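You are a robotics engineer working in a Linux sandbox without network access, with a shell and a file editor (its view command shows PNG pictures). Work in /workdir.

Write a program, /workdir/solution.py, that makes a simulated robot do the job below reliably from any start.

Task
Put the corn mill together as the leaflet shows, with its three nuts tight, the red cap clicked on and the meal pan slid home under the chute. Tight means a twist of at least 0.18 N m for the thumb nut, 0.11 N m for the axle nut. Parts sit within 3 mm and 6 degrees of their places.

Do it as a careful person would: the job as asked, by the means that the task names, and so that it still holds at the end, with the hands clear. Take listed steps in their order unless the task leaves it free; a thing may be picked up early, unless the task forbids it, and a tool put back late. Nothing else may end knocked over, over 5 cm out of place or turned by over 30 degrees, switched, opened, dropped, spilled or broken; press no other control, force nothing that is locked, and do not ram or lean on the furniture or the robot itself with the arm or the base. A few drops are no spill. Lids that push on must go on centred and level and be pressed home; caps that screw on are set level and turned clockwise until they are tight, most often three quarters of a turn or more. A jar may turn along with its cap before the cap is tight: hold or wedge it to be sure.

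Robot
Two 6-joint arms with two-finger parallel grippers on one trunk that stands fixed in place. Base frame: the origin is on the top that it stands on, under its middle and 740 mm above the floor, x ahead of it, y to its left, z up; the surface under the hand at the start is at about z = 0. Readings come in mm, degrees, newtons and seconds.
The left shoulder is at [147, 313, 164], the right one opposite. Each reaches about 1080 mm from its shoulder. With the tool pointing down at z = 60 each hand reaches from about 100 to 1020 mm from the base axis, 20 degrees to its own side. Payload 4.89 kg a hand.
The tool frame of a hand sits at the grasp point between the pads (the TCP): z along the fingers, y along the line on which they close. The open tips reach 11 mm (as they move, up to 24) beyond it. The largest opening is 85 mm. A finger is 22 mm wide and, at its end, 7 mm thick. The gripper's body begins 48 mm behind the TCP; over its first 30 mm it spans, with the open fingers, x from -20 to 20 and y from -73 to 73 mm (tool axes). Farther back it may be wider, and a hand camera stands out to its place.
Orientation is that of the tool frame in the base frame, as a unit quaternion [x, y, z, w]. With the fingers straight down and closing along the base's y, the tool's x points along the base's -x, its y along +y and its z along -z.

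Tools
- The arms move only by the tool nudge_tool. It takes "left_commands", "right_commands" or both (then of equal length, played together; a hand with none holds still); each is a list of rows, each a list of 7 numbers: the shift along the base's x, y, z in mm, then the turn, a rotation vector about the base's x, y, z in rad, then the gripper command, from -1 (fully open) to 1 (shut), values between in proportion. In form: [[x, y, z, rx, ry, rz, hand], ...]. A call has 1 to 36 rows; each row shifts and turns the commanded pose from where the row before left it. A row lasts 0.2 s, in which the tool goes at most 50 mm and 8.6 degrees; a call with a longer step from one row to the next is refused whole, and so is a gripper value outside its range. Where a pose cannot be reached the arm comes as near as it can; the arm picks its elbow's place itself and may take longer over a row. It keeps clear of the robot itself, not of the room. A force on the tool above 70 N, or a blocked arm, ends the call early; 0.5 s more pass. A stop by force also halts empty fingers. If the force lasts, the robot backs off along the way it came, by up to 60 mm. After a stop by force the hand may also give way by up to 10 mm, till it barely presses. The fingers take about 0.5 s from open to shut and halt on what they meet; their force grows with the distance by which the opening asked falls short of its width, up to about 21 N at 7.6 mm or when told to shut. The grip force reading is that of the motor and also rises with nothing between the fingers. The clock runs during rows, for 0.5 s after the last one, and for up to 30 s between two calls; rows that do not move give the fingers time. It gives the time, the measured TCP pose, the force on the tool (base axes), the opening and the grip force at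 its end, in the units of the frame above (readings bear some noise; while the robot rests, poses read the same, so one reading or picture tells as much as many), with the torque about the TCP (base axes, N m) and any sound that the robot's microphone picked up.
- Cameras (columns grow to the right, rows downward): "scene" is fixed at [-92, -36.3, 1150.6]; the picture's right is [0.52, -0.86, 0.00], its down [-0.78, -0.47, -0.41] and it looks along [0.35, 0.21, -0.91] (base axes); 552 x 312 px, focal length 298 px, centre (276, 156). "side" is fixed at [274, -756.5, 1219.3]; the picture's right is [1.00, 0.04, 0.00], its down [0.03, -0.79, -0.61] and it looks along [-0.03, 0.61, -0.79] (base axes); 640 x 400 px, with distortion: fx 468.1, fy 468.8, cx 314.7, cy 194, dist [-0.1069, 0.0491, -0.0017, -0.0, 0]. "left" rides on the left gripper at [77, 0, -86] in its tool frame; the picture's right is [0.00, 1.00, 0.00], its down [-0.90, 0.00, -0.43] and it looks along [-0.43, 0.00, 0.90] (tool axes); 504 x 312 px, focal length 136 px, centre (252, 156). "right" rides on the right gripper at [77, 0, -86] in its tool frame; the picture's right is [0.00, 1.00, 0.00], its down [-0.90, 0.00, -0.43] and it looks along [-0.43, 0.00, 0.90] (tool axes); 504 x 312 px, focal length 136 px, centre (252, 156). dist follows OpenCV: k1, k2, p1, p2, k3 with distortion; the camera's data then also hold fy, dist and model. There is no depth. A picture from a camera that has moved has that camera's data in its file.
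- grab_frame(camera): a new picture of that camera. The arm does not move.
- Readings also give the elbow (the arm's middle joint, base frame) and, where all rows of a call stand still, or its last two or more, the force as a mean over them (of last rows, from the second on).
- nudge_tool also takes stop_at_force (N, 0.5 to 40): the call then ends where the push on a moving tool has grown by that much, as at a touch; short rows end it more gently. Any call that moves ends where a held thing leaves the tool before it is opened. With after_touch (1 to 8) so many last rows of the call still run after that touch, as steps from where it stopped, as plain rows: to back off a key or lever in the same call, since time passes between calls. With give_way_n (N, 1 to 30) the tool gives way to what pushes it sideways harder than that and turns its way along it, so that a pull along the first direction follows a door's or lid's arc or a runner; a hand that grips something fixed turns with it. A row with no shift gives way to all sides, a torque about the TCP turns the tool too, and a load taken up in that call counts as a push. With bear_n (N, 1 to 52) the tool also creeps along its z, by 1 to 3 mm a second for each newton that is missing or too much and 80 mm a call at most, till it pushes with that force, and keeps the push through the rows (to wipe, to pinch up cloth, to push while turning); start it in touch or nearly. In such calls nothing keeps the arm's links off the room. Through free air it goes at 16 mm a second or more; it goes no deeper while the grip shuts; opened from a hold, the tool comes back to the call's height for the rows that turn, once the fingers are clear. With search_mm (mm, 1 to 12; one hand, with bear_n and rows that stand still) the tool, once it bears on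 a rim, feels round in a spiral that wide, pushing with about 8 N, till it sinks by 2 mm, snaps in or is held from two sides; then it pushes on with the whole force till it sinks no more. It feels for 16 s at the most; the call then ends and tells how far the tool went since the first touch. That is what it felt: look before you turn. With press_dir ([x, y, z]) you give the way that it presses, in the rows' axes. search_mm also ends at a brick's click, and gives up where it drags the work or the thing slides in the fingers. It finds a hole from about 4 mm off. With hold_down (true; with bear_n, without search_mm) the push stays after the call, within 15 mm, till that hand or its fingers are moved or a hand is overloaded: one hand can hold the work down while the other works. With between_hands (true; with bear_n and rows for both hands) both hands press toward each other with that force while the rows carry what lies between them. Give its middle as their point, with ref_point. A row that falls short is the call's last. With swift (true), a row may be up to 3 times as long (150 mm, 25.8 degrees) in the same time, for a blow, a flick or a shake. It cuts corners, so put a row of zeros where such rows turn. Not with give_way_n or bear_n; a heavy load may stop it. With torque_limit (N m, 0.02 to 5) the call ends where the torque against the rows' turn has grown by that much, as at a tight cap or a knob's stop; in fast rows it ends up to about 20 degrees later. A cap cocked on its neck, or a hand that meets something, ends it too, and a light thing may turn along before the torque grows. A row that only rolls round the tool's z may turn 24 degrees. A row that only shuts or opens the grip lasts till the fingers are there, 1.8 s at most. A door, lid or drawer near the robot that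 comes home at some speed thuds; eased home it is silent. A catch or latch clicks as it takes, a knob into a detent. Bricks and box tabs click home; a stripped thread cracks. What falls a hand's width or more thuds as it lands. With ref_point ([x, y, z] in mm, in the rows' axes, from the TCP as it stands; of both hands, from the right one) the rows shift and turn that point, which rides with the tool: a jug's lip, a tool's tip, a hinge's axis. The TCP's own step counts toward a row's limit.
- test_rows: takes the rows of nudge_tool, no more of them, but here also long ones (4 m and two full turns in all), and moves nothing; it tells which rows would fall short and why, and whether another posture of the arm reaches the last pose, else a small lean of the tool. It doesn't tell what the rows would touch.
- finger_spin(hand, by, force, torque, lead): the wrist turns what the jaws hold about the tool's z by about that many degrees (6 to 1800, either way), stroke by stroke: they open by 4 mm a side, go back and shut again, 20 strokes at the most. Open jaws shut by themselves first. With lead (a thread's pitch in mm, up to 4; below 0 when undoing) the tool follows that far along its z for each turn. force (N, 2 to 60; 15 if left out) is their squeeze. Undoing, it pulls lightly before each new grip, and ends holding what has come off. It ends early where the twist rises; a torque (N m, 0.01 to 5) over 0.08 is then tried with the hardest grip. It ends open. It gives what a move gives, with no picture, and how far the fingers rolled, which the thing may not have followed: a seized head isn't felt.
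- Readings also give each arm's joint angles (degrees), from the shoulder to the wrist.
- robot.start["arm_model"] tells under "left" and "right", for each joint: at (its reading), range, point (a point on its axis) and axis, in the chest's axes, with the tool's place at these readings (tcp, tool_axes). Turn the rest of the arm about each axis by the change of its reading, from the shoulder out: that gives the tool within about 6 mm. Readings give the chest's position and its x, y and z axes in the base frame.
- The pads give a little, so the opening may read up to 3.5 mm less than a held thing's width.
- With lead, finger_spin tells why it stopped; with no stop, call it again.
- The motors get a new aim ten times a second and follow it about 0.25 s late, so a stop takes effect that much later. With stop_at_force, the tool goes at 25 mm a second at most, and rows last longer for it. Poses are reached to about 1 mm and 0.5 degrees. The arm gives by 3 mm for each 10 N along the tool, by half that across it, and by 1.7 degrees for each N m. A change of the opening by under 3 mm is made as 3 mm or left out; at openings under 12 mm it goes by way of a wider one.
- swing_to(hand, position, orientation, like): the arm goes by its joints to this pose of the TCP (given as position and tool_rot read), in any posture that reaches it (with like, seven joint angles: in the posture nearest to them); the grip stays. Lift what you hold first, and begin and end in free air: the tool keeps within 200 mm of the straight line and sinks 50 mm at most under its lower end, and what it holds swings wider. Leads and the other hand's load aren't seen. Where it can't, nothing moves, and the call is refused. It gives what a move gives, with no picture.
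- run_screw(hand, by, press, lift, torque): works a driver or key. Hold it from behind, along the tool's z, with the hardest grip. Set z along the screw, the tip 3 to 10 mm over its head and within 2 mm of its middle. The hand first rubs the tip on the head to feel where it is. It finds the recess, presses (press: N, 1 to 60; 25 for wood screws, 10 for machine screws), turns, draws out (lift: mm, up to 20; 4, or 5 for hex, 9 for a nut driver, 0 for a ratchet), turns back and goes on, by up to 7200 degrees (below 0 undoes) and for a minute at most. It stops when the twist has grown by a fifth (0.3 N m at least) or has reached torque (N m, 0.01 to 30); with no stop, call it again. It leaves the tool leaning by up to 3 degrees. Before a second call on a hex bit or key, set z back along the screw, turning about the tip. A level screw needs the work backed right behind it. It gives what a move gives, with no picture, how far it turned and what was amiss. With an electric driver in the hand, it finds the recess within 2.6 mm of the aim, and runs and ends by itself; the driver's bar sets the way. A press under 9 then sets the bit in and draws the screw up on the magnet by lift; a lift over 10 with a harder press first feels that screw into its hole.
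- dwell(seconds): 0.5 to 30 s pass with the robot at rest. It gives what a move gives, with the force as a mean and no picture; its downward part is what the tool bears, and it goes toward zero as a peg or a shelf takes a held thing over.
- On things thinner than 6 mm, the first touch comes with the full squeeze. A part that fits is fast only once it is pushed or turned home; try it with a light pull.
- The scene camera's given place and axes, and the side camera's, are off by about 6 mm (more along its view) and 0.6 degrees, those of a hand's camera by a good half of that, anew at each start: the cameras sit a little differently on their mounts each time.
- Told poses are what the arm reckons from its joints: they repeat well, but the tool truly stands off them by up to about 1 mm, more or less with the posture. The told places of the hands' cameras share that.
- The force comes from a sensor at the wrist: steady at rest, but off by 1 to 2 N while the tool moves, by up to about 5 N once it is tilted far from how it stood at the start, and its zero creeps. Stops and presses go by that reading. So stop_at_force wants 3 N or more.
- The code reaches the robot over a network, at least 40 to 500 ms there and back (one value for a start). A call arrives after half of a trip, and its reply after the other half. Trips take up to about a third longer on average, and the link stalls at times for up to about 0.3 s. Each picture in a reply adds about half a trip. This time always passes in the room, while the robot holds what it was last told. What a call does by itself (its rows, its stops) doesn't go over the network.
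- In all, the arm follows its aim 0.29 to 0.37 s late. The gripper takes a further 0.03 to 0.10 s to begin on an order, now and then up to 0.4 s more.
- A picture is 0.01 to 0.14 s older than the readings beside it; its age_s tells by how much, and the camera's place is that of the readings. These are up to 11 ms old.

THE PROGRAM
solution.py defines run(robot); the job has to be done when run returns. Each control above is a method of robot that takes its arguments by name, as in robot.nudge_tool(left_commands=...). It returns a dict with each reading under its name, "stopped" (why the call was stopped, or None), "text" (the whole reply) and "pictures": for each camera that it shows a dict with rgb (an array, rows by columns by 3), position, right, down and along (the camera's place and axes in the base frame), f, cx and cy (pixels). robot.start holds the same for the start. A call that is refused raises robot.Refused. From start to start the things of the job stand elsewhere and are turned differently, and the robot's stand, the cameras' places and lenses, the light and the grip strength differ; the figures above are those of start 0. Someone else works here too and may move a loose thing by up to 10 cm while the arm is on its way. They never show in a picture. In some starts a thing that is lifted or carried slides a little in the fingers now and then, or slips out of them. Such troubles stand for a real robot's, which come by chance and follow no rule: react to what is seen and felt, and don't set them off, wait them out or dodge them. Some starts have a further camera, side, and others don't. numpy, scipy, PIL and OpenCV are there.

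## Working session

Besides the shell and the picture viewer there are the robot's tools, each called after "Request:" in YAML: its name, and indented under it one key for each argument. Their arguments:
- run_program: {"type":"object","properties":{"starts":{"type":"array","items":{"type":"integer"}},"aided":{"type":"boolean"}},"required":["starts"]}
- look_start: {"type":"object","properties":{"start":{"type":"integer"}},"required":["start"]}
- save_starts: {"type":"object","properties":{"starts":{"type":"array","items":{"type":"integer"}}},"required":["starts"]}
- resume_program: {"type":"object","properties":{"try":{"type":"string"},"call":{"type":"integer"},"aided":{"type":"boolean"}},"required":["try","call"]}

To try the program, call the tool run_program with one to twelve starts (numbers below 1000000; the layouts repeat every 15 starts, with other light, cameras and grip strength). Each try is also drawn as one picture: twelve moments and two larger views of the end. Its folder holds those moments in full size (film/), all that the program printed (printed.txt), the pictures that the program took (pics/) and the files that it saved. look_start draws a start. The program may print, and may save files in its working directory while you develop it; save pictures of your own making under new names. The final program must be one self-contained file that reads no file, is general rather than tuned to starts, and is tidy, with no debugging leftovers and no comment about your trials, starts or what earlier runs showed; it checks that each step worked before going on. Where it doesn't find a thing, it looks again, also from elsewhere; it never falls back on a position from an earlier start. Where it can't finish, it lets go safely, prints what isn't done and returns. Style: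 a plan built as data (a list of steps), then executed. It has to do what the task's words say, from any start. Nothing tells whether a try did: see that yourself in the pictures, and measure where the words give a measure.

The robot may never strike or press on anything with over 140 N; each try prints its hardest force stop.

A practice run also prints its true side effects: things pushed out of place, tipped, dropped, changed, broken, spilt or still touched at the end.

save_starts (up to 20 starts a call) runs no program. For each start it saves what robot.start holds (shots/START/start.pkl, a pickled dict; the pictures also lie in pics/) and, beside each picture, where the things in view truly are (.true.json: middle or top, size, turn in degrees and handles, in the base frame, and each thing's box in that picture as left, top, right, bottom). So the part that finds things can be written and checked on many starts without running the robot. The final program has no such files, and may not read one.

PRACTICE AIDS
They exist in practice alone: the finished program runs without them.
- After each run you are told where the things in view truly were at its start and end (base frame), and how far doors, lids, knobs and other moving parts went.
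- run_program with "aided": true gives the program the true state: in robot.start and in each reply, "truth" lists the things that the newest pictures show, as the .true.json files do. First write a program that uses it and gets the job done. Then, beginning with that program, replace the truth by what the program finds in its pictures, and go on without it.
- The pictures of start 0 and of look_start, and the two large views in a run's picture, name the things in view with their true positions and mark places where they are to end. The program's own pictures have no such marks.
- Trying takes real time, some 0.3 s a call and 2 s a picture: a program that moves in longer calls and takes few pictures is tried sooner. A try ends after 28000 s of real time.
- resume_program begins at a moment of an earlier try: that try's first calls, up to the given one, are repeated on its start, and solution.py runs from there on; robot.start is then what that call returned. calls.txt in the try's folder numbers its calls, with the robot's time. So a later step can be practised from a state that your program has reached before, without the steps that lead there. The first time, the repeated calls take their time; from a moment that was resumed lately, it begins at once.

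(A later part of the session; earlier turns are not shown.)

View /workdir/v/w8.png

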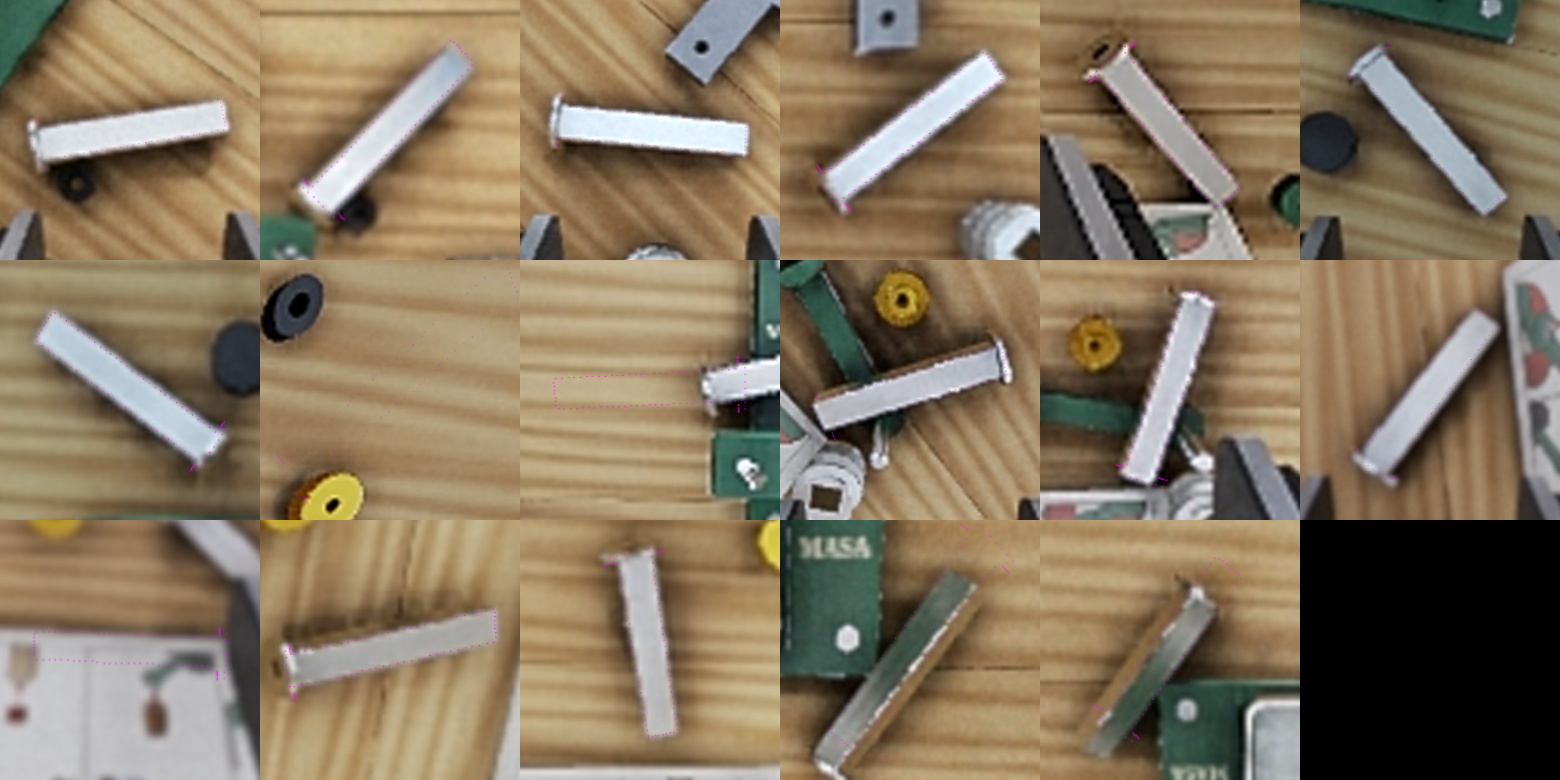

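```bash
cd /workdir; ls; wc -l src/*; cat build.py; cat src/10_geometry.py src/20_parts.py
```

```text
a.txt
b.txt
ba0.py
build.py
cal018.pkl
d1.py
dev
devlib.py
e1.py
ed.py
efit.py
kin.py
lay.py
m0.txt
m1.txt
millfit.pkl
millfit.py
mills.pkl
mk.py
mk2.sh
mock.py
partfit.py
pics
pr.py
pr2.py
pr3.py
pr4.py
pr5.py
pr6.py
pr7.py
pr8.py
runs
selfan.py
selffit.py
shots
solution.py
src
src_ctx3
src_ctx4
src_ctx5
start0
t1.py
t2.py
t3.py
t4.py
t5.py
t6.py
t7.py
t8.py
t_kin.py
tools.py
u1.py
u2.py
v
vt.py
w1.py
w2.py
w3.py
w4.py
w5.py
w6.py
w7.py
w8.py
  125 src/10_geometry.py
  136 src/20_parts.py
  241 src/30_arm.py
  120 src/32_grasp.py
  264 src/35_vision.py
   93 src/40_robot.py
  234 src/50_cell.py
  231 src/60_carry.py
  241 src/70_fit.py
   83 src/80_plan.py
 1768 total
"""build.py [dev files...]: solution.py = src/*.py (+ dev files)"""
import glob,sys
s=''.join(open(f).read() for f in sorted(glob.glob('/workdir/src/*.py')))
for f in sys.argv[1:]: s+='\n\n'+open(f).read()
open('/workdir/solution.py','w').write(s); compile(s,'solution.py','exec'); print(len(s.splitlines()),'lines')
"""Puts the corn mill together in the order of its leaflet.

The hand cameras are calibrated on the mill's fixed body. Every part is then looked for,
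measured from close by, gripped, measured again in the fingers and fitted by feel, and each
step is checked before the next begins. Lengths are in mm, angles in degrees, poses are
4 x 4 matrices in the robot's base frame.
"""
import itertools
from dataclasses import dataclass, field, replace

import cv2
import numpy as np
from scipy.spatial.transform import Rotation


class Setback(Exception):
    """A step went wrong in a way that another attempt may put right."""


class Stuck(Exception):
    """The job cannot go on."""


# ---------------------------------------------------------------- geometry

UP = np.array([0.0, 0.0, 1.0])


def pose(at=(0, 0, 0), yaw=0.0, pitch=0.0):
    """The frame at a point, turned about z and then about its own y."""
    (cy, cp), (sy, sp) = np.cos(np.radians([yaw, pitch])), np.sin(np.radians([yaw, pitch]))
    return np.array([[cy * cp, -sy, cy * sp, at[0]], [sy * cp, cy, sy * sp, at[1]],
                     [-sp, 0, cp, at[2]], [0, 0, 0, 1.0]])


def small_pose(six):
    """The frame given by a shift and a rotation vector in degrees."""
    frame = pose(six[:3])
    frame[:3, :3] = cv2.Rodrigues(np.radians(np.array(six[3:6], float)))[0]
    return frame


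def inverse(frame):
    return np.linalg.inv(frame)


def carry(frame, points):
    return np.asarray(points, float) @ frame[:3, :3].T + frame[:3, 3]


def shifted(frame, by):
    return pose(by) @ frame


def raised(frame, by):
    return shifted(frame, (0, 0, by))


def yaw_of(frame):
    return np.degrees(np.arctan2(-frame[0, 1], frame[1, 1]))


def lean_of(frame):
    """The angle between the frame's z and straight up."""
    return np.degrees(np.arccos(np.clip(frame[2, 2], -1, 1)))


def wrap(angle, period=360.0):
    return (angle + period / 2) % period - period / 2


def length(vectors):
    return np.sqrt((np.asarray(vectors) ** 2).sum(-1))


def unit(vectors):
    return vectors / np.maximum(length(vectors), 1e-9)[..., None]


def gap(a, b):
    """The level distance between two frames."""
    return float(length(a[:2, 3] - b[:2, 3]))


def turn_between(a, b):
    """The rotation vector (rad, base axes) that takes frame a to frame b."""
    return Rotation.from_matrix(b[:3, :3] @ a[:3, :3].T).as_rotvec()


def line(a, b, step, turn=8.0):
    """Evenly spaced poses after a, up to and including b."""
    shift, spin = b[:3, 3] - a[:3, 3], turn_between(a, b)
    count = int(np.ceil(max(length(shift) / step, np.degrees(length(spin)) / turn, 1)))
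    share = np.arange(1, count + 1)[:, None] / count
    frames = np.tile(np.eye(4), (count, 1, 1))
    frames[:, :3, :3] = Rotation.from_rotvec(share * spin).as_matrix() @ a[:3, :3]
    frames[:, :3, 3] = a[:3, 3] + share * shift
    return frames


def drum(radius, z0, z1, at=(0, 0), top=None, wall=np.inf):
    """An upright cylinder, cone or tube, in the form that depth_off takes."""
    return (*at, 0, 0, radius, radius if top is None else top, z0, z1, wall)


def block(x0, x1, y0, y1, z0, z1):
    """An upright box, in the form that depth_off takes."""
    return ((x0 + x1) / 2, (y0 + y1) / 2, abs(x1 - x0) / 2, abs(y1 - y0) / 2, 0, 0, z0, z1, np.inf)


def depth_off(solids, points):
    """The signed distance of points from the nearest of the solids."""
    x, y, half_x, half_y, r0, r1, z0, z1, wall = np.array(solids, float).T
    px, py, pz = (points[..., k, None] for k in range(3))
    dx, dy = abs(px - x) - half_x, abs(py - y) - half_y
    radius = r0 + (r1 - r0) * np.clip((pz - z0) / (z1 - z0), 0, 1)
    side = np.hypot(np.maximum(dx, 0), np.maximum(dy, 0)) + np.minimum(np.maximum(dx, dy), 0) - radius
    side, end = np.maximum(side, -side - wall), np.maximum(z0 - pz, pz - z1)
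    return (np.hypot(np.maximum(side, 0), np.maximum(end, 0)) + np.minimum(np.maximum(side, end), 0)).min(-1)


def off_segment(points, a, b):
    along = b - a
    share = np.clip(((points - a) * along).sum(-1) / (along * along).sum(-1), 0, 1)
    return length(points - a - share[..., None] * along)


# ---------------------------------------------------------------- how things look

# Weights on red, green and blue (with the wood at 1, 1, 1) under which a colour stands out by about 1.
TINTS = np.array([[-2.2, 3.05, -0.85], [1.85, -2.6, 0.75], [0, 1.8, -1.8], [0, -2.4, 2.4],
                  [-0.65, -0.65, -0.65], [0.65, 0.65, 0.65]], np.float32)
GREEN, RED, YELLOW, PALE, DARK, LIGHT = range(6)
FAR_SIDE, ALL_ROUND, NEAR_SIDE = -1, 0, 1


def edge_rows(points, normals, z, tint, shows):
    """Level edge points as rows (x, y, z, normal x, normal y, tint, side on which the edge shows)."""
    ones = np.ones((len(points), 1))
    return np.hstack([points, z * ones, normals * ones, tint * ones, shows * ones])


def circle(radius, z, tint, shows=FAR_SIDE, at=(0, 0), arc=(0, 360)):
    """A round edge; a negative radius makes it the rim of a hole."""
    count = int(np.clip(abs(radius) * np.radians(arc[1] - arc[0]) / 2.5, 16, 60))
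    angles = np.radians(np.linspace(*arc, 2 * count + 1)[1::2])
    normals = np.stack([np.cos(angles), np.sin(angles)], -1)
    return edge_rows(at + abs(radius) * normals, np.sign(radius) * normals, z, tint, shows)


def sides(corners, z, tint, shows=FAR_SIDE, trim=2.0):
    """The straight edges between corners, with the face on their left."""
    rows = []
    for a, b in zip(np.array(corners, float), np.array(corners[1:], float)):
        along, count = unit(b - a), int(np.clip(length(b - a) / 3, 7, 40))
        rows.append(edge_rows(np.linspace(a + trim * along, b - trim * along, count), (along[1], -along[0]), z, tint, shows))
    return np.vstack(rows)


def oblong(x0, x1, y0, y1):
    return [(x0, y0), (x1, y0), (x1, y1), (x0, y1), (x0, y0)]


def round_hole(radius, z, at=(0, 0)):
    return circle(-radius, z, LIGHT, ALL_ROUND, at)


def square_hole(z, half=8.0):
    return sides(oblong(-half, half, -half, half)[::-1], z, LIGHT, ALL_ROUND)


def ears(start, z, tint):
    return np.vstack([sides(way * np.array([(start, -14), (102, -14), (102, 14), (start, 14)]), z, tint) for way in (1, -1)])


# ---------------------------------------------------------------- the mill and its parts

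@dataclass
class Hold:
    """How a part is gripped: its width there, the height of the finger tips, and the choices of (x, yaw) on it."""
    width: float
    low: float
    spots: tuple = tuple((0, yaw) for yaw in range(0, 360, 15))


@dataclass(eq=False)
class Kind:
    """A sort of thing. Its origin lies at its foot; it looks the same every period degrees, 0 if it is round."""
    name: str
    period: float
    hold: Hold
    solids: list
    edges: list
    count: int = 1

    def __post_init__(self):
        self.edges = np.vstack(self.edges)
        x, y, half_x, half_y, r0, r1, _, z1, _ = np.array(self.solids, float).T
        self.height = z1.max()
        self.radius = (np.hypot(abs(x) + half_x, abs(y) + half_y) + np.maximum(r0, r1)).max()
        self.extent = np.hypot(self.radius, self.height)
        grid = np.mgrid[-108:109:12, -48:49:12, 4:self.height:8].reshape(3, -1).T
        inside = grid[depth_off([(*solid[:-1], np.inf) for solid in self.solids], grid) < 1]
        self.balls = np.c_[inside, np.full(len(inside), 7.0)]


@dataclass(eq=False)
class Thing:
    """Something seen: how well it matched, and how far it may lie from where it was seen."""
    kind: Kind
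    pose: np.ndarray
    match: float = 1.0
    doubt: float = 1.0


STUD_SPAN = 88.0
MILL = Kind("mill", 360, None,
            [block(-112, 55, -75, 75, 0, 10), drum(30, 10, 50), drum(46.5, 50, 63), drum(46.5, 63, 81, wall=7),
             block(-69, -40, -14, 14, 50, 69), drum(4, 63, 186), *(block(-14, 14, way * 42, way * 102, 64, 80) for way in (1, -1)),
             *(drum(3, 80, 116, (0, way * STUD_SPAN)) for way in (1, -1))],
            [sides(oblong(-111.5, 54.5, -74.5, 74.5), 10, GREEN, trim=4),
             *(sides(way * np.array([(13.5, 50), (13.5, 101.3), (-13.5, 101.3), (-13.5, 50)]), 80, GREEN) for way in (1, -1)),
             circle(46.5, 81, GREEN, arc=(-65, 65)), circle(-39.7, 81, LIGHT, ALL_ROUND)])
LEAFLET = Kind("leaflet", 360, None,
               [block(15 * step, 193 - 6 * step, -211, 211, 29.5 * step, 29.5 * (step + 1)) for step in range(9)],
               [sides([(14, 210), (0, 210), (0, -210), (14, -210)], 0, PALE, ALL_ROUND)])
PAN = Kind("meal pan", 180, Hold(56, 14, ((-18, 0), (18, 180), (-12, 0), (12, 180), (0, 0), (0, 180))), [block(-33, 33, -28, 28, 0, 32)],
           [sides(oblong(-33, 33, -28, 28), 32, PALE, ALL_ROUND, trim=9)])
THRUST_RING = Kind("thrust ring", 0, Hold(28, 1.5), [drum(14, 0, 8)],
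                   [circle(13.9, 7.5, YELLOW), round_hole(4.3, 8.3), circle(13.4, 0.7, YELLOW, NEAR_SIDE)])
SLEEVE = Kind("square drive sleeve", 90, Hold(16, 75, ((0, 0), (0, 90), (0, 180), (0, 270))),
              [drum(15, 0, 3), block(-8, 8, -8, 8, 0, 100)],
              [sides(oblong(-8, 8, -8, 8), 100, PALE, ALL_ROUND), round_hole(4.3, 100), circle(15.1, 3, PALE)])
CONE = Kind("cone burr", 90, Hold(52, 1.5), [drum(26, 0, 24, top=17)],
            [circle(25.5, 1.5, DARK, ALL_ROUND), square_hole(24)])
WORM = Kind("feed worm", 90, Hold(35, 22), [drum(17.5, 0, 38)], [circle(18.1, 36.8, PALE), square_hole(38)])
BURR_RING = Kind("burr ring", 180, Hold(28, 1.5, ((-62, 0), (62, 180))),
                 [drum(47, 0, 12), block(-102, 102, -14, 14, 0, 12)],
                 [circle(47, 12, PALE, arc=(22, 158)), circle(47, 12, PALE, arc=(202, 338)), ears(48, 12, PALE),
                  circle(-23, 12, PALE, ALL_ROUND), *(round_hole(3.7, 12, (way * STUD_SPAN, 0)) for way in (1, -1))])
HOPPER = Kind("corn hopper", 180, Hold(28, 0.8, ((-78, 0), (78, 180))),
              [drum(30, 0, 25, top=39), drum(39, 25, 55, top=50, wall=4), block(-102, 102, -14, 14, 0, 5)],
              [circle(49.7, 55, RED), ears(55, 5, RED),
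               *(sides([(way * 102, -way * 14), (way * 102, way * 14)], 0.5, RED, NEAR_SIDE) for way in (1, -1))])
SPACER = Kind("stud spacer", 0, Hold(20, 1.5), [drum(10, 0, 8)],
              [circle(10, 7.5, DARK), round_hole(3.6, 8), circle(9.8, 0.7, DARK, NEAR_SIDE)], count=2)
THUMB_NUT = Kind("thumb nut", 0, Hold(28, 5), [drum(14, 0, 15)],
                 [circle(13.6, 14.3, YELLOW), round_hole(2.9, 15.2), circle(12.9, 6, YELLOW, NEAR_SIDE)], count=2)
COLLAR = Kind("spacing collar", 90, Hold(32, 5), [drum(16, 0, 16)], [circle(16, 16, PALE), square_hole(16)])
PIN_SPAN = 100.0
CRANK = Kind("mill crank", 360, Hold(34, 6, ((0, 0), (0, 180))),
             [drum(17, 0, 20), drum(19, 0, 21, (-60, 0)), block(-60, 100, -8, 8, 0, 9), drum(12.5, 0, 9, (PIN_SPAN, 0)),
              drum(4.5, 9, 58.5, (PIN_SPAN, 0))],
             [circle(16.7, 20, GREEN, arc=(35, 145)), circle(16.7, 20, GREEN, arc=(215, 325)), square_hole(20),
              circle(18.5, 20.5, GREEN, at=(-60, 0), arc=(35, 325)), circle(12.5, 9, GREEN, at=(PIN_SPAN, 0), arc=(-130, 130)),
              sides([(22, -8), (88, -8)], 9, GREEN), sides([(88, 8), (22, 8)], 9, GREEN)])
AXLE_NUT = Kind("axle nut", 0, Hold(34, 5), [drum(17, 0, 20)], [circle(16.1, 19.4, DARK), circle(16.4, 1, DARK, NEAR_SIDE)])
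GRIP = Kind("crank grip", 0, Hold(27, 20), [drum(13.5, 0, 40)], [round_hole(4.1, 40)])
CAP = Kind("grip cap", 0, Hold(18, 3), [drum(9, 0, 11), drum(7, 11, 14)], [circle(9, 11, RED), circle(8.5, 0.5, RED, NEAR_SIDE)])
PARTS = [HOPPER, BURR_RING, CRANK, PAN, CONE, WORM, COLLAR, SLEEVE, AXLE_NUT, THUMB_NUT, THRUST_RING, SPACER, CAP, GRIP]
LOOKALIKE = {THRUST_RING: THUMB_NUT, THUMB_NUT: THRUST_RING, WORM: COLLAR, COLLAR: WORM}
```

```bash
cd /workdir; cat src/30_arm.py src/32_grasp.py
```

```text
# ---------------------------------------------------------------- the robot's shape

SIDES = {"left": 1, "right": -1}
OTHER = {"left": "right", "right": "left"}
JOINT_LOW = np.array([-165, -90, 8, -60, 12, -170])
JOINT_HIGH = np.array([165, 105, 160, 268, 165, 170])
UPPER_ARM, FOREARM, ARM_OFFSET, WRIST_LINK, TOOL_LENGTH = 425, 392, 134, 100, 242
FULL_OPENING, PAD_HALF_WIDTH = 85.0, 11.0
CAMERA_AT = np.array([77.0, 0, -86])
STAND = [drum(55, 0, 45), block(-115, 55, -22, 22, 45, 105)]
BASES = [drum(68, 0, 70, (60, y), top=80) for y in (420, -420)]
POLE = np.array([-15.0, 0, 100]), np.array([-220.0, 0, 800])
LINK_MARGIN, HAND_MARGIN, STAND_MARGIN, SHOULDER_PADDING = 25.0, 20.0, 10.0, 8.0


def tip_reach(opening):
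    """How far the finger tips lie beyond the TCP."""
    return np.sqrt(57.5 ** 2 - (opening / 2 - 5.5) ** 2) - 33


def hand_balls(opening):
    """The gripper as balls (x, y, z, radius) in the tool frame; the pads come first."""
    tip, half = tip_reach(opening), opening / 2
    signs = list(itertools.product((1, -1), repeat=2))
    balls = [(5 * i, j * (half + 6.3), tip - z, 6.3) for i, j in signs for z in (6.3, 15, 24, 33)]
    links = (((half + 21, tip - 48), (55 + 0.06 * opening, -62 - 0.22 * opening), 10, 9.5),
             ((half + 8, tip - 44), (14, -78), 11, 8))
    for start, end, x, radius in links:
        balls += [(i * x, j * y, z, radius) for i, j in signs for y, z in np.linspace(start, end, 4)]
    balls += [(0, y, z, 19) for y, z in ((-10, -65), (10, -65), (-22, -82), (22, -82), (-45, -82), (45, -82))]
    balls += [(24 * np.cos(a), 24 * np.sin(a), -105, 15) for a in np.arange(8) * np.pi / 4]
    balls += [(-40, j * 8, -96 + i * 8, 14) for i, j in signs]
    balls += [(82 + i * 9, j * 9, -95 - i * 4, 15) for i, j in signs]
    return np.array(balls + [(52, 0, -110, 10), (0, 0, -135, 39)], float)


PAD_BALLS = 16


def skeleton(side, joints):
    """The points and axes of an arm for rows of joint angles, and its tool poses."""
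    j1, j2, j3, j4, j5, j6 = np.radians(np.atleast_2d(joints)).T[..., None]
    sign, zero = SIDES[side], np.zeros_like(j1)
    ahead = np.hstack([np.cos(j1), -sign * np.sin(j1), zero])
    inward = np.hstack([-np.sin(j1), -sign * np.cos(j1), zero])

    def leaning(angle):
        return np.sin(angle) * ahead + np.cos(angle) * UP

    base = np.array([60.0, 420 * sign, 164]) + zero
    elbow = base + 7 * inward + UPPER_ARM * leaning(j2)
    wrist1 = elbow + FOREARM * leaning(j2 + j3)
    wrist2 = wrist1 + (ARM_OFFSET - 7) * inward
    link = leaning(j2 + j3 - j4 + np.pi / 2)
    wrist3 = wrist2 + WRIST_LINK * link
    z = np.cos(j5) * inward + np.sin(j5) * leaning(j2 + j3 - j4 + np.pi)
    x = -np.cos(j6) * link + sign * np.sin(j6) * np.cross(z, link)
    tool = np.tile(np.eye(4), (len(z), 1, 1))
    tool[:, :3] = np.stack([x, np.cross(z, x), z, wrist3 + TOOL_LENGTH * z], -1)
    return dict(base=base, inward=inward, upper=leaning(j2), elbow=elbow, wrist1=wrist1,
                wrist2=wrist2, wrist3=wrist3, link=link, z=z, tool=tool)


def joints_for(side, tools):
    """The elbow-up joint angles for tool poses; NaN where there are none in range."""
    tools = np.asarray(tools).reshape(-1, 4, 4)
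    sign, x, z = SIDES[side], tools[:, :3, 0], tools[:, :3, 2]
    wrist = tools[:, :3, 3] - TOOL_LENGTH * z - [60, 420 * sign, 164]
    with np.errstate(invalid="ignore"):
        heading = np.arctan2(wrist[:, 1], wrist[:, 0]) + sign * np.arcsin(ARM_OFFSET / length(wrist[:, :2]))
        ahead = np.stack([np.cos(heading), np.sin(heading), 0 * heading], -1)
        inward = sign * np.cross(ahead, UP)
        link = unit(sign * np.cross(inward, z))
        wrist = wrist - WRIST_LINK * link
        out, up = (wrist * ahead).sum(1), wrist[:, 2]
        j3 = np.arccos((out ** 2 + up ** 2 - UPPER_ARM ** 2 - FOREARM ** 2) / (2 * UPPER_ARM * FOREARM))
        j2 = np.arctan2(out, up) - np.arctan2(FOREARM * np.sin(j3), UPPER_ARM + FOREARM * np.cos(j3))
        j4 = j2 + j3 + np.pi / 2 - np.arctan2((link * ahead).sum(1), link[:, 2])
        j5 = np.arccos((z * inward).sum(1))
        j6 = np.arctan2(sign * (np.cross(z, link) * x).sum(1), -(link * x).sum(1))
        joints = np.degrees(np.stack([-sign * heading, j2, j3, j4, j5, j6], -1))
        joints[~((joints > JOINT_LOW) & (joints < JOINT_HIGH)).all(1)] = np.nan
    return joints


def limbs(bones):
    """An arm's links as capsules (start, end, radius): those at its shoulder, then the outer ones."""
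    base, inward, elbow = bones["base"], bones["inward"], bones["elbow"]
    shoulder, w1, w2, w3 = base + 138 * inward, bones["wrist1"], bones["wrist2"], bones["wrist3"]
    inner = [(base - 164 * UP, base, 60), (base + 15 * inward, shoulder, 69), (shoulder, shoulder + 60 * bones["upper"], 66),
             (shoulder, shoulder + UPPER_ARM * bones["upper"], 53)]
    outer = [(elbow + 25 * inward, elbow + 146 * inward, 66), (elbow, w1, 40), (w1 - 15 * inward, w2, 40),
             (w2 - 20 * bones["link"], w3, 40), (w3 - 20 * bones["z"], w3 + 97 * bones["z"], 40)]
    return inner, outer


def balls_along(capsules):
    """Capsules as rows of balls, one row for each posture."""
    rows = []
    for a, b, radius in capsules:
        count = int(length(b - a).max() / (0.8 * radius)) + 2
        centres = np.linspace(a, b, count, axis=1)
        rows.append(np.concatenate([centres, np.full_like(centres[..., :1], radius)], -1))
    return np.concatenate(rows, 1)


def balls_at(tools, balls):
    """Balls given in the tool frame, for each tool pose."""
    centres = np.einsum("nij,kj->nki", tools[:, :3, :3], balls[:, :3]) + tools[:, None, :3, 3]
    return np.concatenate([centres, np.broadcast_to(balls[:, 3:], centres[..., :1].shape)], -1)


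def whole_arm(side, joints):
    """One posture of an arm with its hand, as capsules."""
    bones = skeleton(side, joints)
    hand = [((0, -40, -60), (0, 40, -60), 40), ((0, -45, -10), (0, 45, -10), 30), ((-30, 0, -100), (80, 0, -95), 28)]
    hand = [(carry(bones["tool"][0], a), carry(bones["tool"][0], b), radius) for a, b, radius in hand]
    inner, outer = limbs(bones)
    return [(a[0], b[0], radius) for a, b, radius in inner + outer] + hand


# ---------------------------------------------------------------- keeping clear

ROOM = np.array([[-420, -860], [790, 860]])
JOINT_COST = np.array([1, 1, 1, 0.5, 0.5, 0.3])
TRAVEL_HEIGHT = 150.0


@dataclass
class Space:
    """What one arm has to keep clear of: the table, the things on it and the robot itself."""
    side: str
    things: list
    other_joints: np.ndarray

    def clearance(self, joints, opening, load=None):
        """The room to spare for each posture, negative where it collides; load is balls in the tool frame."""
        spare = np.full(len(joints), -np.inf)
        valid = np.isfinite(joints).all(1)
        if not valid.any():
            return spare
        bones = skeleton(self.side, joints[valid])
        inner, outer = limbs(bones)
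        gripper = hand_balls(opening)
        own = gripper if load is None else np.vstack([gripper, load])
        hand = balls_at(bones["tool"], own)
        front = np.concatenate([hand, balls_along(outer[2:])], 1)
        shoulder = balls_along(inner[1:])
        balls = np.concatenate([front, balls_along(outer[:2]), shoulder], 1)
        centres, radii = balls[..., :3], balls[..., 3]
        order = np.arange(balls.shape[1])
        is_hand, is_shoulder = order < len(own), order >= balls.shape[1] - shoulder.shape[1]
        kept = radii + np.select([order < len(gripper), is_hand], [HAND_MARGIN, 0], LINK_MARGIN)
        body = [off_segment(group[..., :3], a[:, None], b[:, None]) - kept[:, :group.shape[1]] - radius
                for group, capsules in ((front, inner), (hand, outer[:2])) for a, b, radius in capsules]
        body += [off_segment(centres, a, b) - kept - radius
                 for a, b, radius in whole_arm(OTHER[self.side], self.other_joints) + [(*POLE, 25)]]
        body += [depth_off(STAND, centres) - radii - STAND_MARGIN, depth_off(BASES, front[..., :3]) - kept[:, :front.shape[1]]]
        least = np.min([room.min(1) for room in body], 0)
        least = np.where(least < 0, least, 2 * least + 4)
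        walls = np.minimum(centres[..., :2] - ROOM[0], ROOM[1] - centres[..., :2]).min(-1) - radii
        least = np.minimum(least, np.minimum(walls.min(1), (centres[..., 2] - radii)[:, PAD_BALLS:].min(1) - 4))
        kept = radii + np.select([is_hand, is_shoulder], [0, -SHOULDER_PADDING], 8)
        for thing in self.things:
            local = carry(inverse(thing.pose), centres)
            near = length(local) < thing.kind.extent + radii + 60
            room = np.full(radii.shape, 50.0)
            room[near] = depth_off(thing.kind.solids, local[near]) - kept[near] - thing.doubt
            least = np.minimum(least, np.where(is_shoulder & (room > 0), 50, room).min(1))
        spare[valid] = least
        return spare

    def room_at(self, tools, opening, load=None):
        return self.clearance(joints_for(self.side, tools), opening, load)

    def sweep(self, start, goal):
        """Joint angles from start to goal, in steps that a row can make."""
        tools = skeleton(self.side, np.linspace(start, goal, 25))["tool"]
        shift = length(np.diff(tools[:, :3, 3], axis=0)).max() / 42
        turn = max(np.degrees(length(turn_between(a, b))) for a, b in zip(tools, tools[1:])) / 7.5
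        return np.linspace(start, goal, int(24 * max(shift, turn)) + 2)

    def route(self, start, goal, opening, load=None, berth=20.0):
        """Tool poses of a free path between two postures, by way of others if need be; None if there is none."""
        if length(goal - start) < 1:
            return []
        ends = self.clearance(np.array([start, goal]), opening, load)
        if ends[1] < -3:
            return None
        floor = min(skeleton(self.side, [start, goal])["tool"][:, 2, 3].min(), TRAVEL_HEIGHT) - 5
        known = {}

        def leg(i, j):
            if (i, j) not in known:
                steps = self.sweep(stops[i], stops[j])
                fine = np.linspace(stops[i], stops[j], 2 * len(steps) - 1)
                tools = skeleton(self.side, fine)["tool"]
                away = length(tools[:, None, :3, 3] - end_points)
                wanted = np.minimum(ends - 2 + berth / 130 * away, berth).min(1)
                free = tools[:, 2, 3].min() > floor and (self.clearance(fine, opening, load) > wanted).all()
                known[i, j] = steps[1:] if free else None
            return known[i, j]

        end_tools = skeleton(self.side, [start, goal])["tool"]
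        end_points = end_tools[:, :3, 3]
        stops = [start, goal]
        for end, tool in zip((start, goal), end_tools):
            for rise in (40, 100, 180):
                stops += [joints_for(self.side, raised(tool, rise))[0], joints_for(self.side, tool @ pose((0, 0, -rise)))[0]]
            for (out, z), share in itertools.product(((280, 380), (400, 200), (400, 330), (560, 330)), (0, 0.5)):
                stop = posture(self.side, 0, out, z)
                stop[[0, 5]] = (end + share * (start + goal - 2 * end))[[0, 5]]
                stops.append(stop)
        usable = 2 + np.flatnonzero(self.clearance(np.array(stops[2:]), opening, load) > 5)
        chains = [(0, *via, 1) for count in range(3) for via in itertools.permutations(usable, count)]
        chains.sort(key=lambda chain: sum(length((stops[i] - stops[j]) * JOINT_COST) + 5 for i, j in zip(chain, chain[1:])))
        for chain in chains:
            pairs = list(zip(chain, chain[1:]))
            if all(leg(*pair) is not None for pair in pairs[:1] + pairs[:0:-1]):
                return skeleton(self.side, np.vstack([leg(*pair) for pair in pairs]))["tool"]
        return self.route(start, goal, opening, load, 5.0) if berth > 5 else None


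def posture(side, heading, out, z):
    """The joint angles with the tool down, that far out along a heading (positive outward) and that high."""
    sign = SIDES[side]
    joints = joints_for(side, pose((60 + out, (420 - ARM_OFFSET) * sign, z), 0, 180))[0]
    joints[0] = -heading
    return joints


def robot_balls(side, joints, other_joints, opening):
    """What of the robot may stand in one hand camera's picture, as balls: its body and arms, then that hand's fingers."""
    balls = [[(0, 0, 20, 52), (20, 0, 75, 42), (-40, 0, 75, 42), (-90, 0, 75, 42)]]
    balls.append(balls_along([(POLE[0][None], POLE[1][None], 25)])[0])
    balls.append(balls_along([(a[None], b[None], radius) for a, b, radius in whole_arm(OTHER[side], other_joints)])[0])
    bones, fingers = skeleton(side, joints), hand_balls(opening)
    inner, outer = limbs(bones)
    return np.vstack([*balls, balls_along(inner + outer[:2])[0]]), balls_at(bones["tool"], fingers[fingers[:, 2] > -90])[0]


# ---------------------------------------------------------------- choosing a grasp

FINGER_ROOM, BACKING = 7.0, 110.0
TILTS = (0, -10, 10, -17, 17, -24, 24, -32, 32, -40, 40)
PARKS = ((45, 400), (10, 400), (90, 280), (160, 280))


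def parked(side, heading=45, out=400):
    return posture(side, heading, out, 380)


def grasps(kind, tilt=0.0):
    """Tool poses in a part's frame; a hand that leans by tilt, about the line on which it closes, grips near the middle."""
    hold, side, slope = kind.hold, 1 if tilt >= 0 else -1, np.radians(abs(tilt))
    tool = pose(pitch=180 + tilt)
    lowest = carry(tool, (-side * PAD_HALF_WIDTH, 0, tip_reach(hold.width)))
    overhang = min((PAD_HALF_WIDTH + (4 if tilt and kind.height <= 20 else 0)) * np.cos(slope), min(kind.height / 3, 5) / max(np.tan(slope), 1e-6))
    tool = shifted(tool, (side * overhang, 0, hold.low) - lowest)
    spots = hold.spots
    if tilt:
        nearest = min(abs(x) for x, _ in spots)
        spots = sorted({(x, (yaw + turn) % 360) for x, yaw in spots for turn in (0, 180) if abs(x) == nearest})
    return np.array([pose((x, 0, 0), yaw) @ tool for x, yaw in spots])


def open_width(kind):
    return kind.hold.width + 2 * FINGER_ROOM


def alike(kind, frame):
    """The poses in which a part looks as it does in this one."""
    return np.array([frame @ pose(yaw=yaw) for yaw in np.arange(0, 360, kind.period or 15)])


def room_along(space, tools, shifts, opening):
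    """The least room over the shifts, for an array of tool poses."""
    single, where = np.unique(tools.reshape(-1, 16).round(3) + 0.0, axis=0, return_inverse=True)
    single, room = single.reshape(-1, 4, 4), np.full(len(single), np.inf)
    for by in shifts:
        free = room > 0
        room[free] = np.minimum(room[free], space.room_at(shifted(single[free], by), opening))
    return room[where.ravel()].reshape(tools.shape[:-2])


def rises(top):
    return [(0, 0, z) for z in np.linspace(0, top, int(top / 35) + 2)]


def room_over(space, tools, opening):
    """The room for leaving tool poses of one lean straight up (first row) and backward along the tool's axis (second row)."""
    straight = room_along(space, tools, rises(70), opening)
    if lean_of(tools[0]) > 175:
        return np.array([straight, straight])
    backed = [space.room_at(tools @ pose((0, 0, -back)), opening) for back in np.linspace(0, BACKING, 5)]
    return np.array([straight, np.min(backed, 0)])


def hover(space, tool, opening):
    """The free pose from which a hand comes to a tool pose.

    It lies straight over it, up to the height that clears every loose part, unless a leaning hand has more room along its axis.
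    """
    straight, backward = room_over(space, tool[None], opening)[:, 0]
    if min(backward, 10) > max(straight, -2):
        return tool @ pose((0, 0, -BACKING))
    poses = np.array([raised(tool, rise) for rise in np.linspace(0, max(TRAVEL_HEIGHT - tool[2, 3], 70), 8)])
    return poses[np.flatnonzero(space.room_at(poses, opening) > 0).max(initial=3)]


def toward(start, goal, rise):
    """The pose that lies so much higher than start, on the straight way to a higher goal."""
    way = goal[:3, 3] - start[:3, 3]
    return shifted(start, way * rise / way[2]) if way[2] > rise else raised(start, rise)


@dataclass
class Carry:
    """A way to move a part: by which arm, with the other in which posture, by which grasp and to where."""
    thing: Thing
    side: str
    park: np.ndarray
    grasp: np.ndarray
    goal: np.ndarray
    worth: float

    def likeness(self, other):
        """From 0 for another part or arm to 1 for much the same grasp."""
        if self.thing.kind is not other.thing.kind or self.side != other.side:
            return 0.0
        same_lean = abs(lean_of(self.grasp) - lean_of(other.grasp)) < 1
        return 1.0 if same_lean and np.degrees(length(turn_between(self.grasp, other.grasp))) < 40 else 0.3


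def carries(thing, things, joints, goals, shifts, tilt=0.0, all_round=False):
    """The ways to take a part to one of the goals, which it nears by the shifts.

    With all_round, the hand needs room at every goal that its wrist can turn to.
    """
    kind, choices, found = thing.kind, grasps(thing.kind, tilt), []
    for side, (heading, out) in itertools.product(SIDES, PARKS):
        park = parked(OTHER[side], heading, out)
        space = Space(side, [other for other in things if other is not thing], park)
        at_part = room_over(space, thing.pose @ choices, open_width(kind)).max(0)
        usable, at_part = choices[at_part > 0], at_part[at_part > 0]
        if not len(usable):
            continue
        at_goal = room_along(space, goals[:, None] @ usable, shifts, open_width(kind))
        if all_round:
            at_goal = np.minimum(at_goal, np.where(np.isfinite(at_goal), at_goal, np.inf).min(0))
        start = joints_for(side, thing.pose @ usable)
        end = joints_for(side, goals[:, None] @ usable).reshape(*at_goal.shape, 6)
        effort = (length((start - joints[side]) * JOINT_COST) + length((end - start) * JOINT_COST)
                  + length((park - joints[OTHER[side]]) * JOINT_COST) + 10 * np.maximum(start[:, 1] - 35, 0))
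        worth = np.minimum(at_part, 10) + np.minimum(at_goal, 10) / 2 - effort / 100
        worth = np.where(at_goal > 0, worth, -np.inf)
        found += [Carry(thing, side, park, grasp, goals[column.argmax()], column.max())
                  for grasp, column in zip(usable, worth.T) if column.max() > -np.inf]
    return found
```

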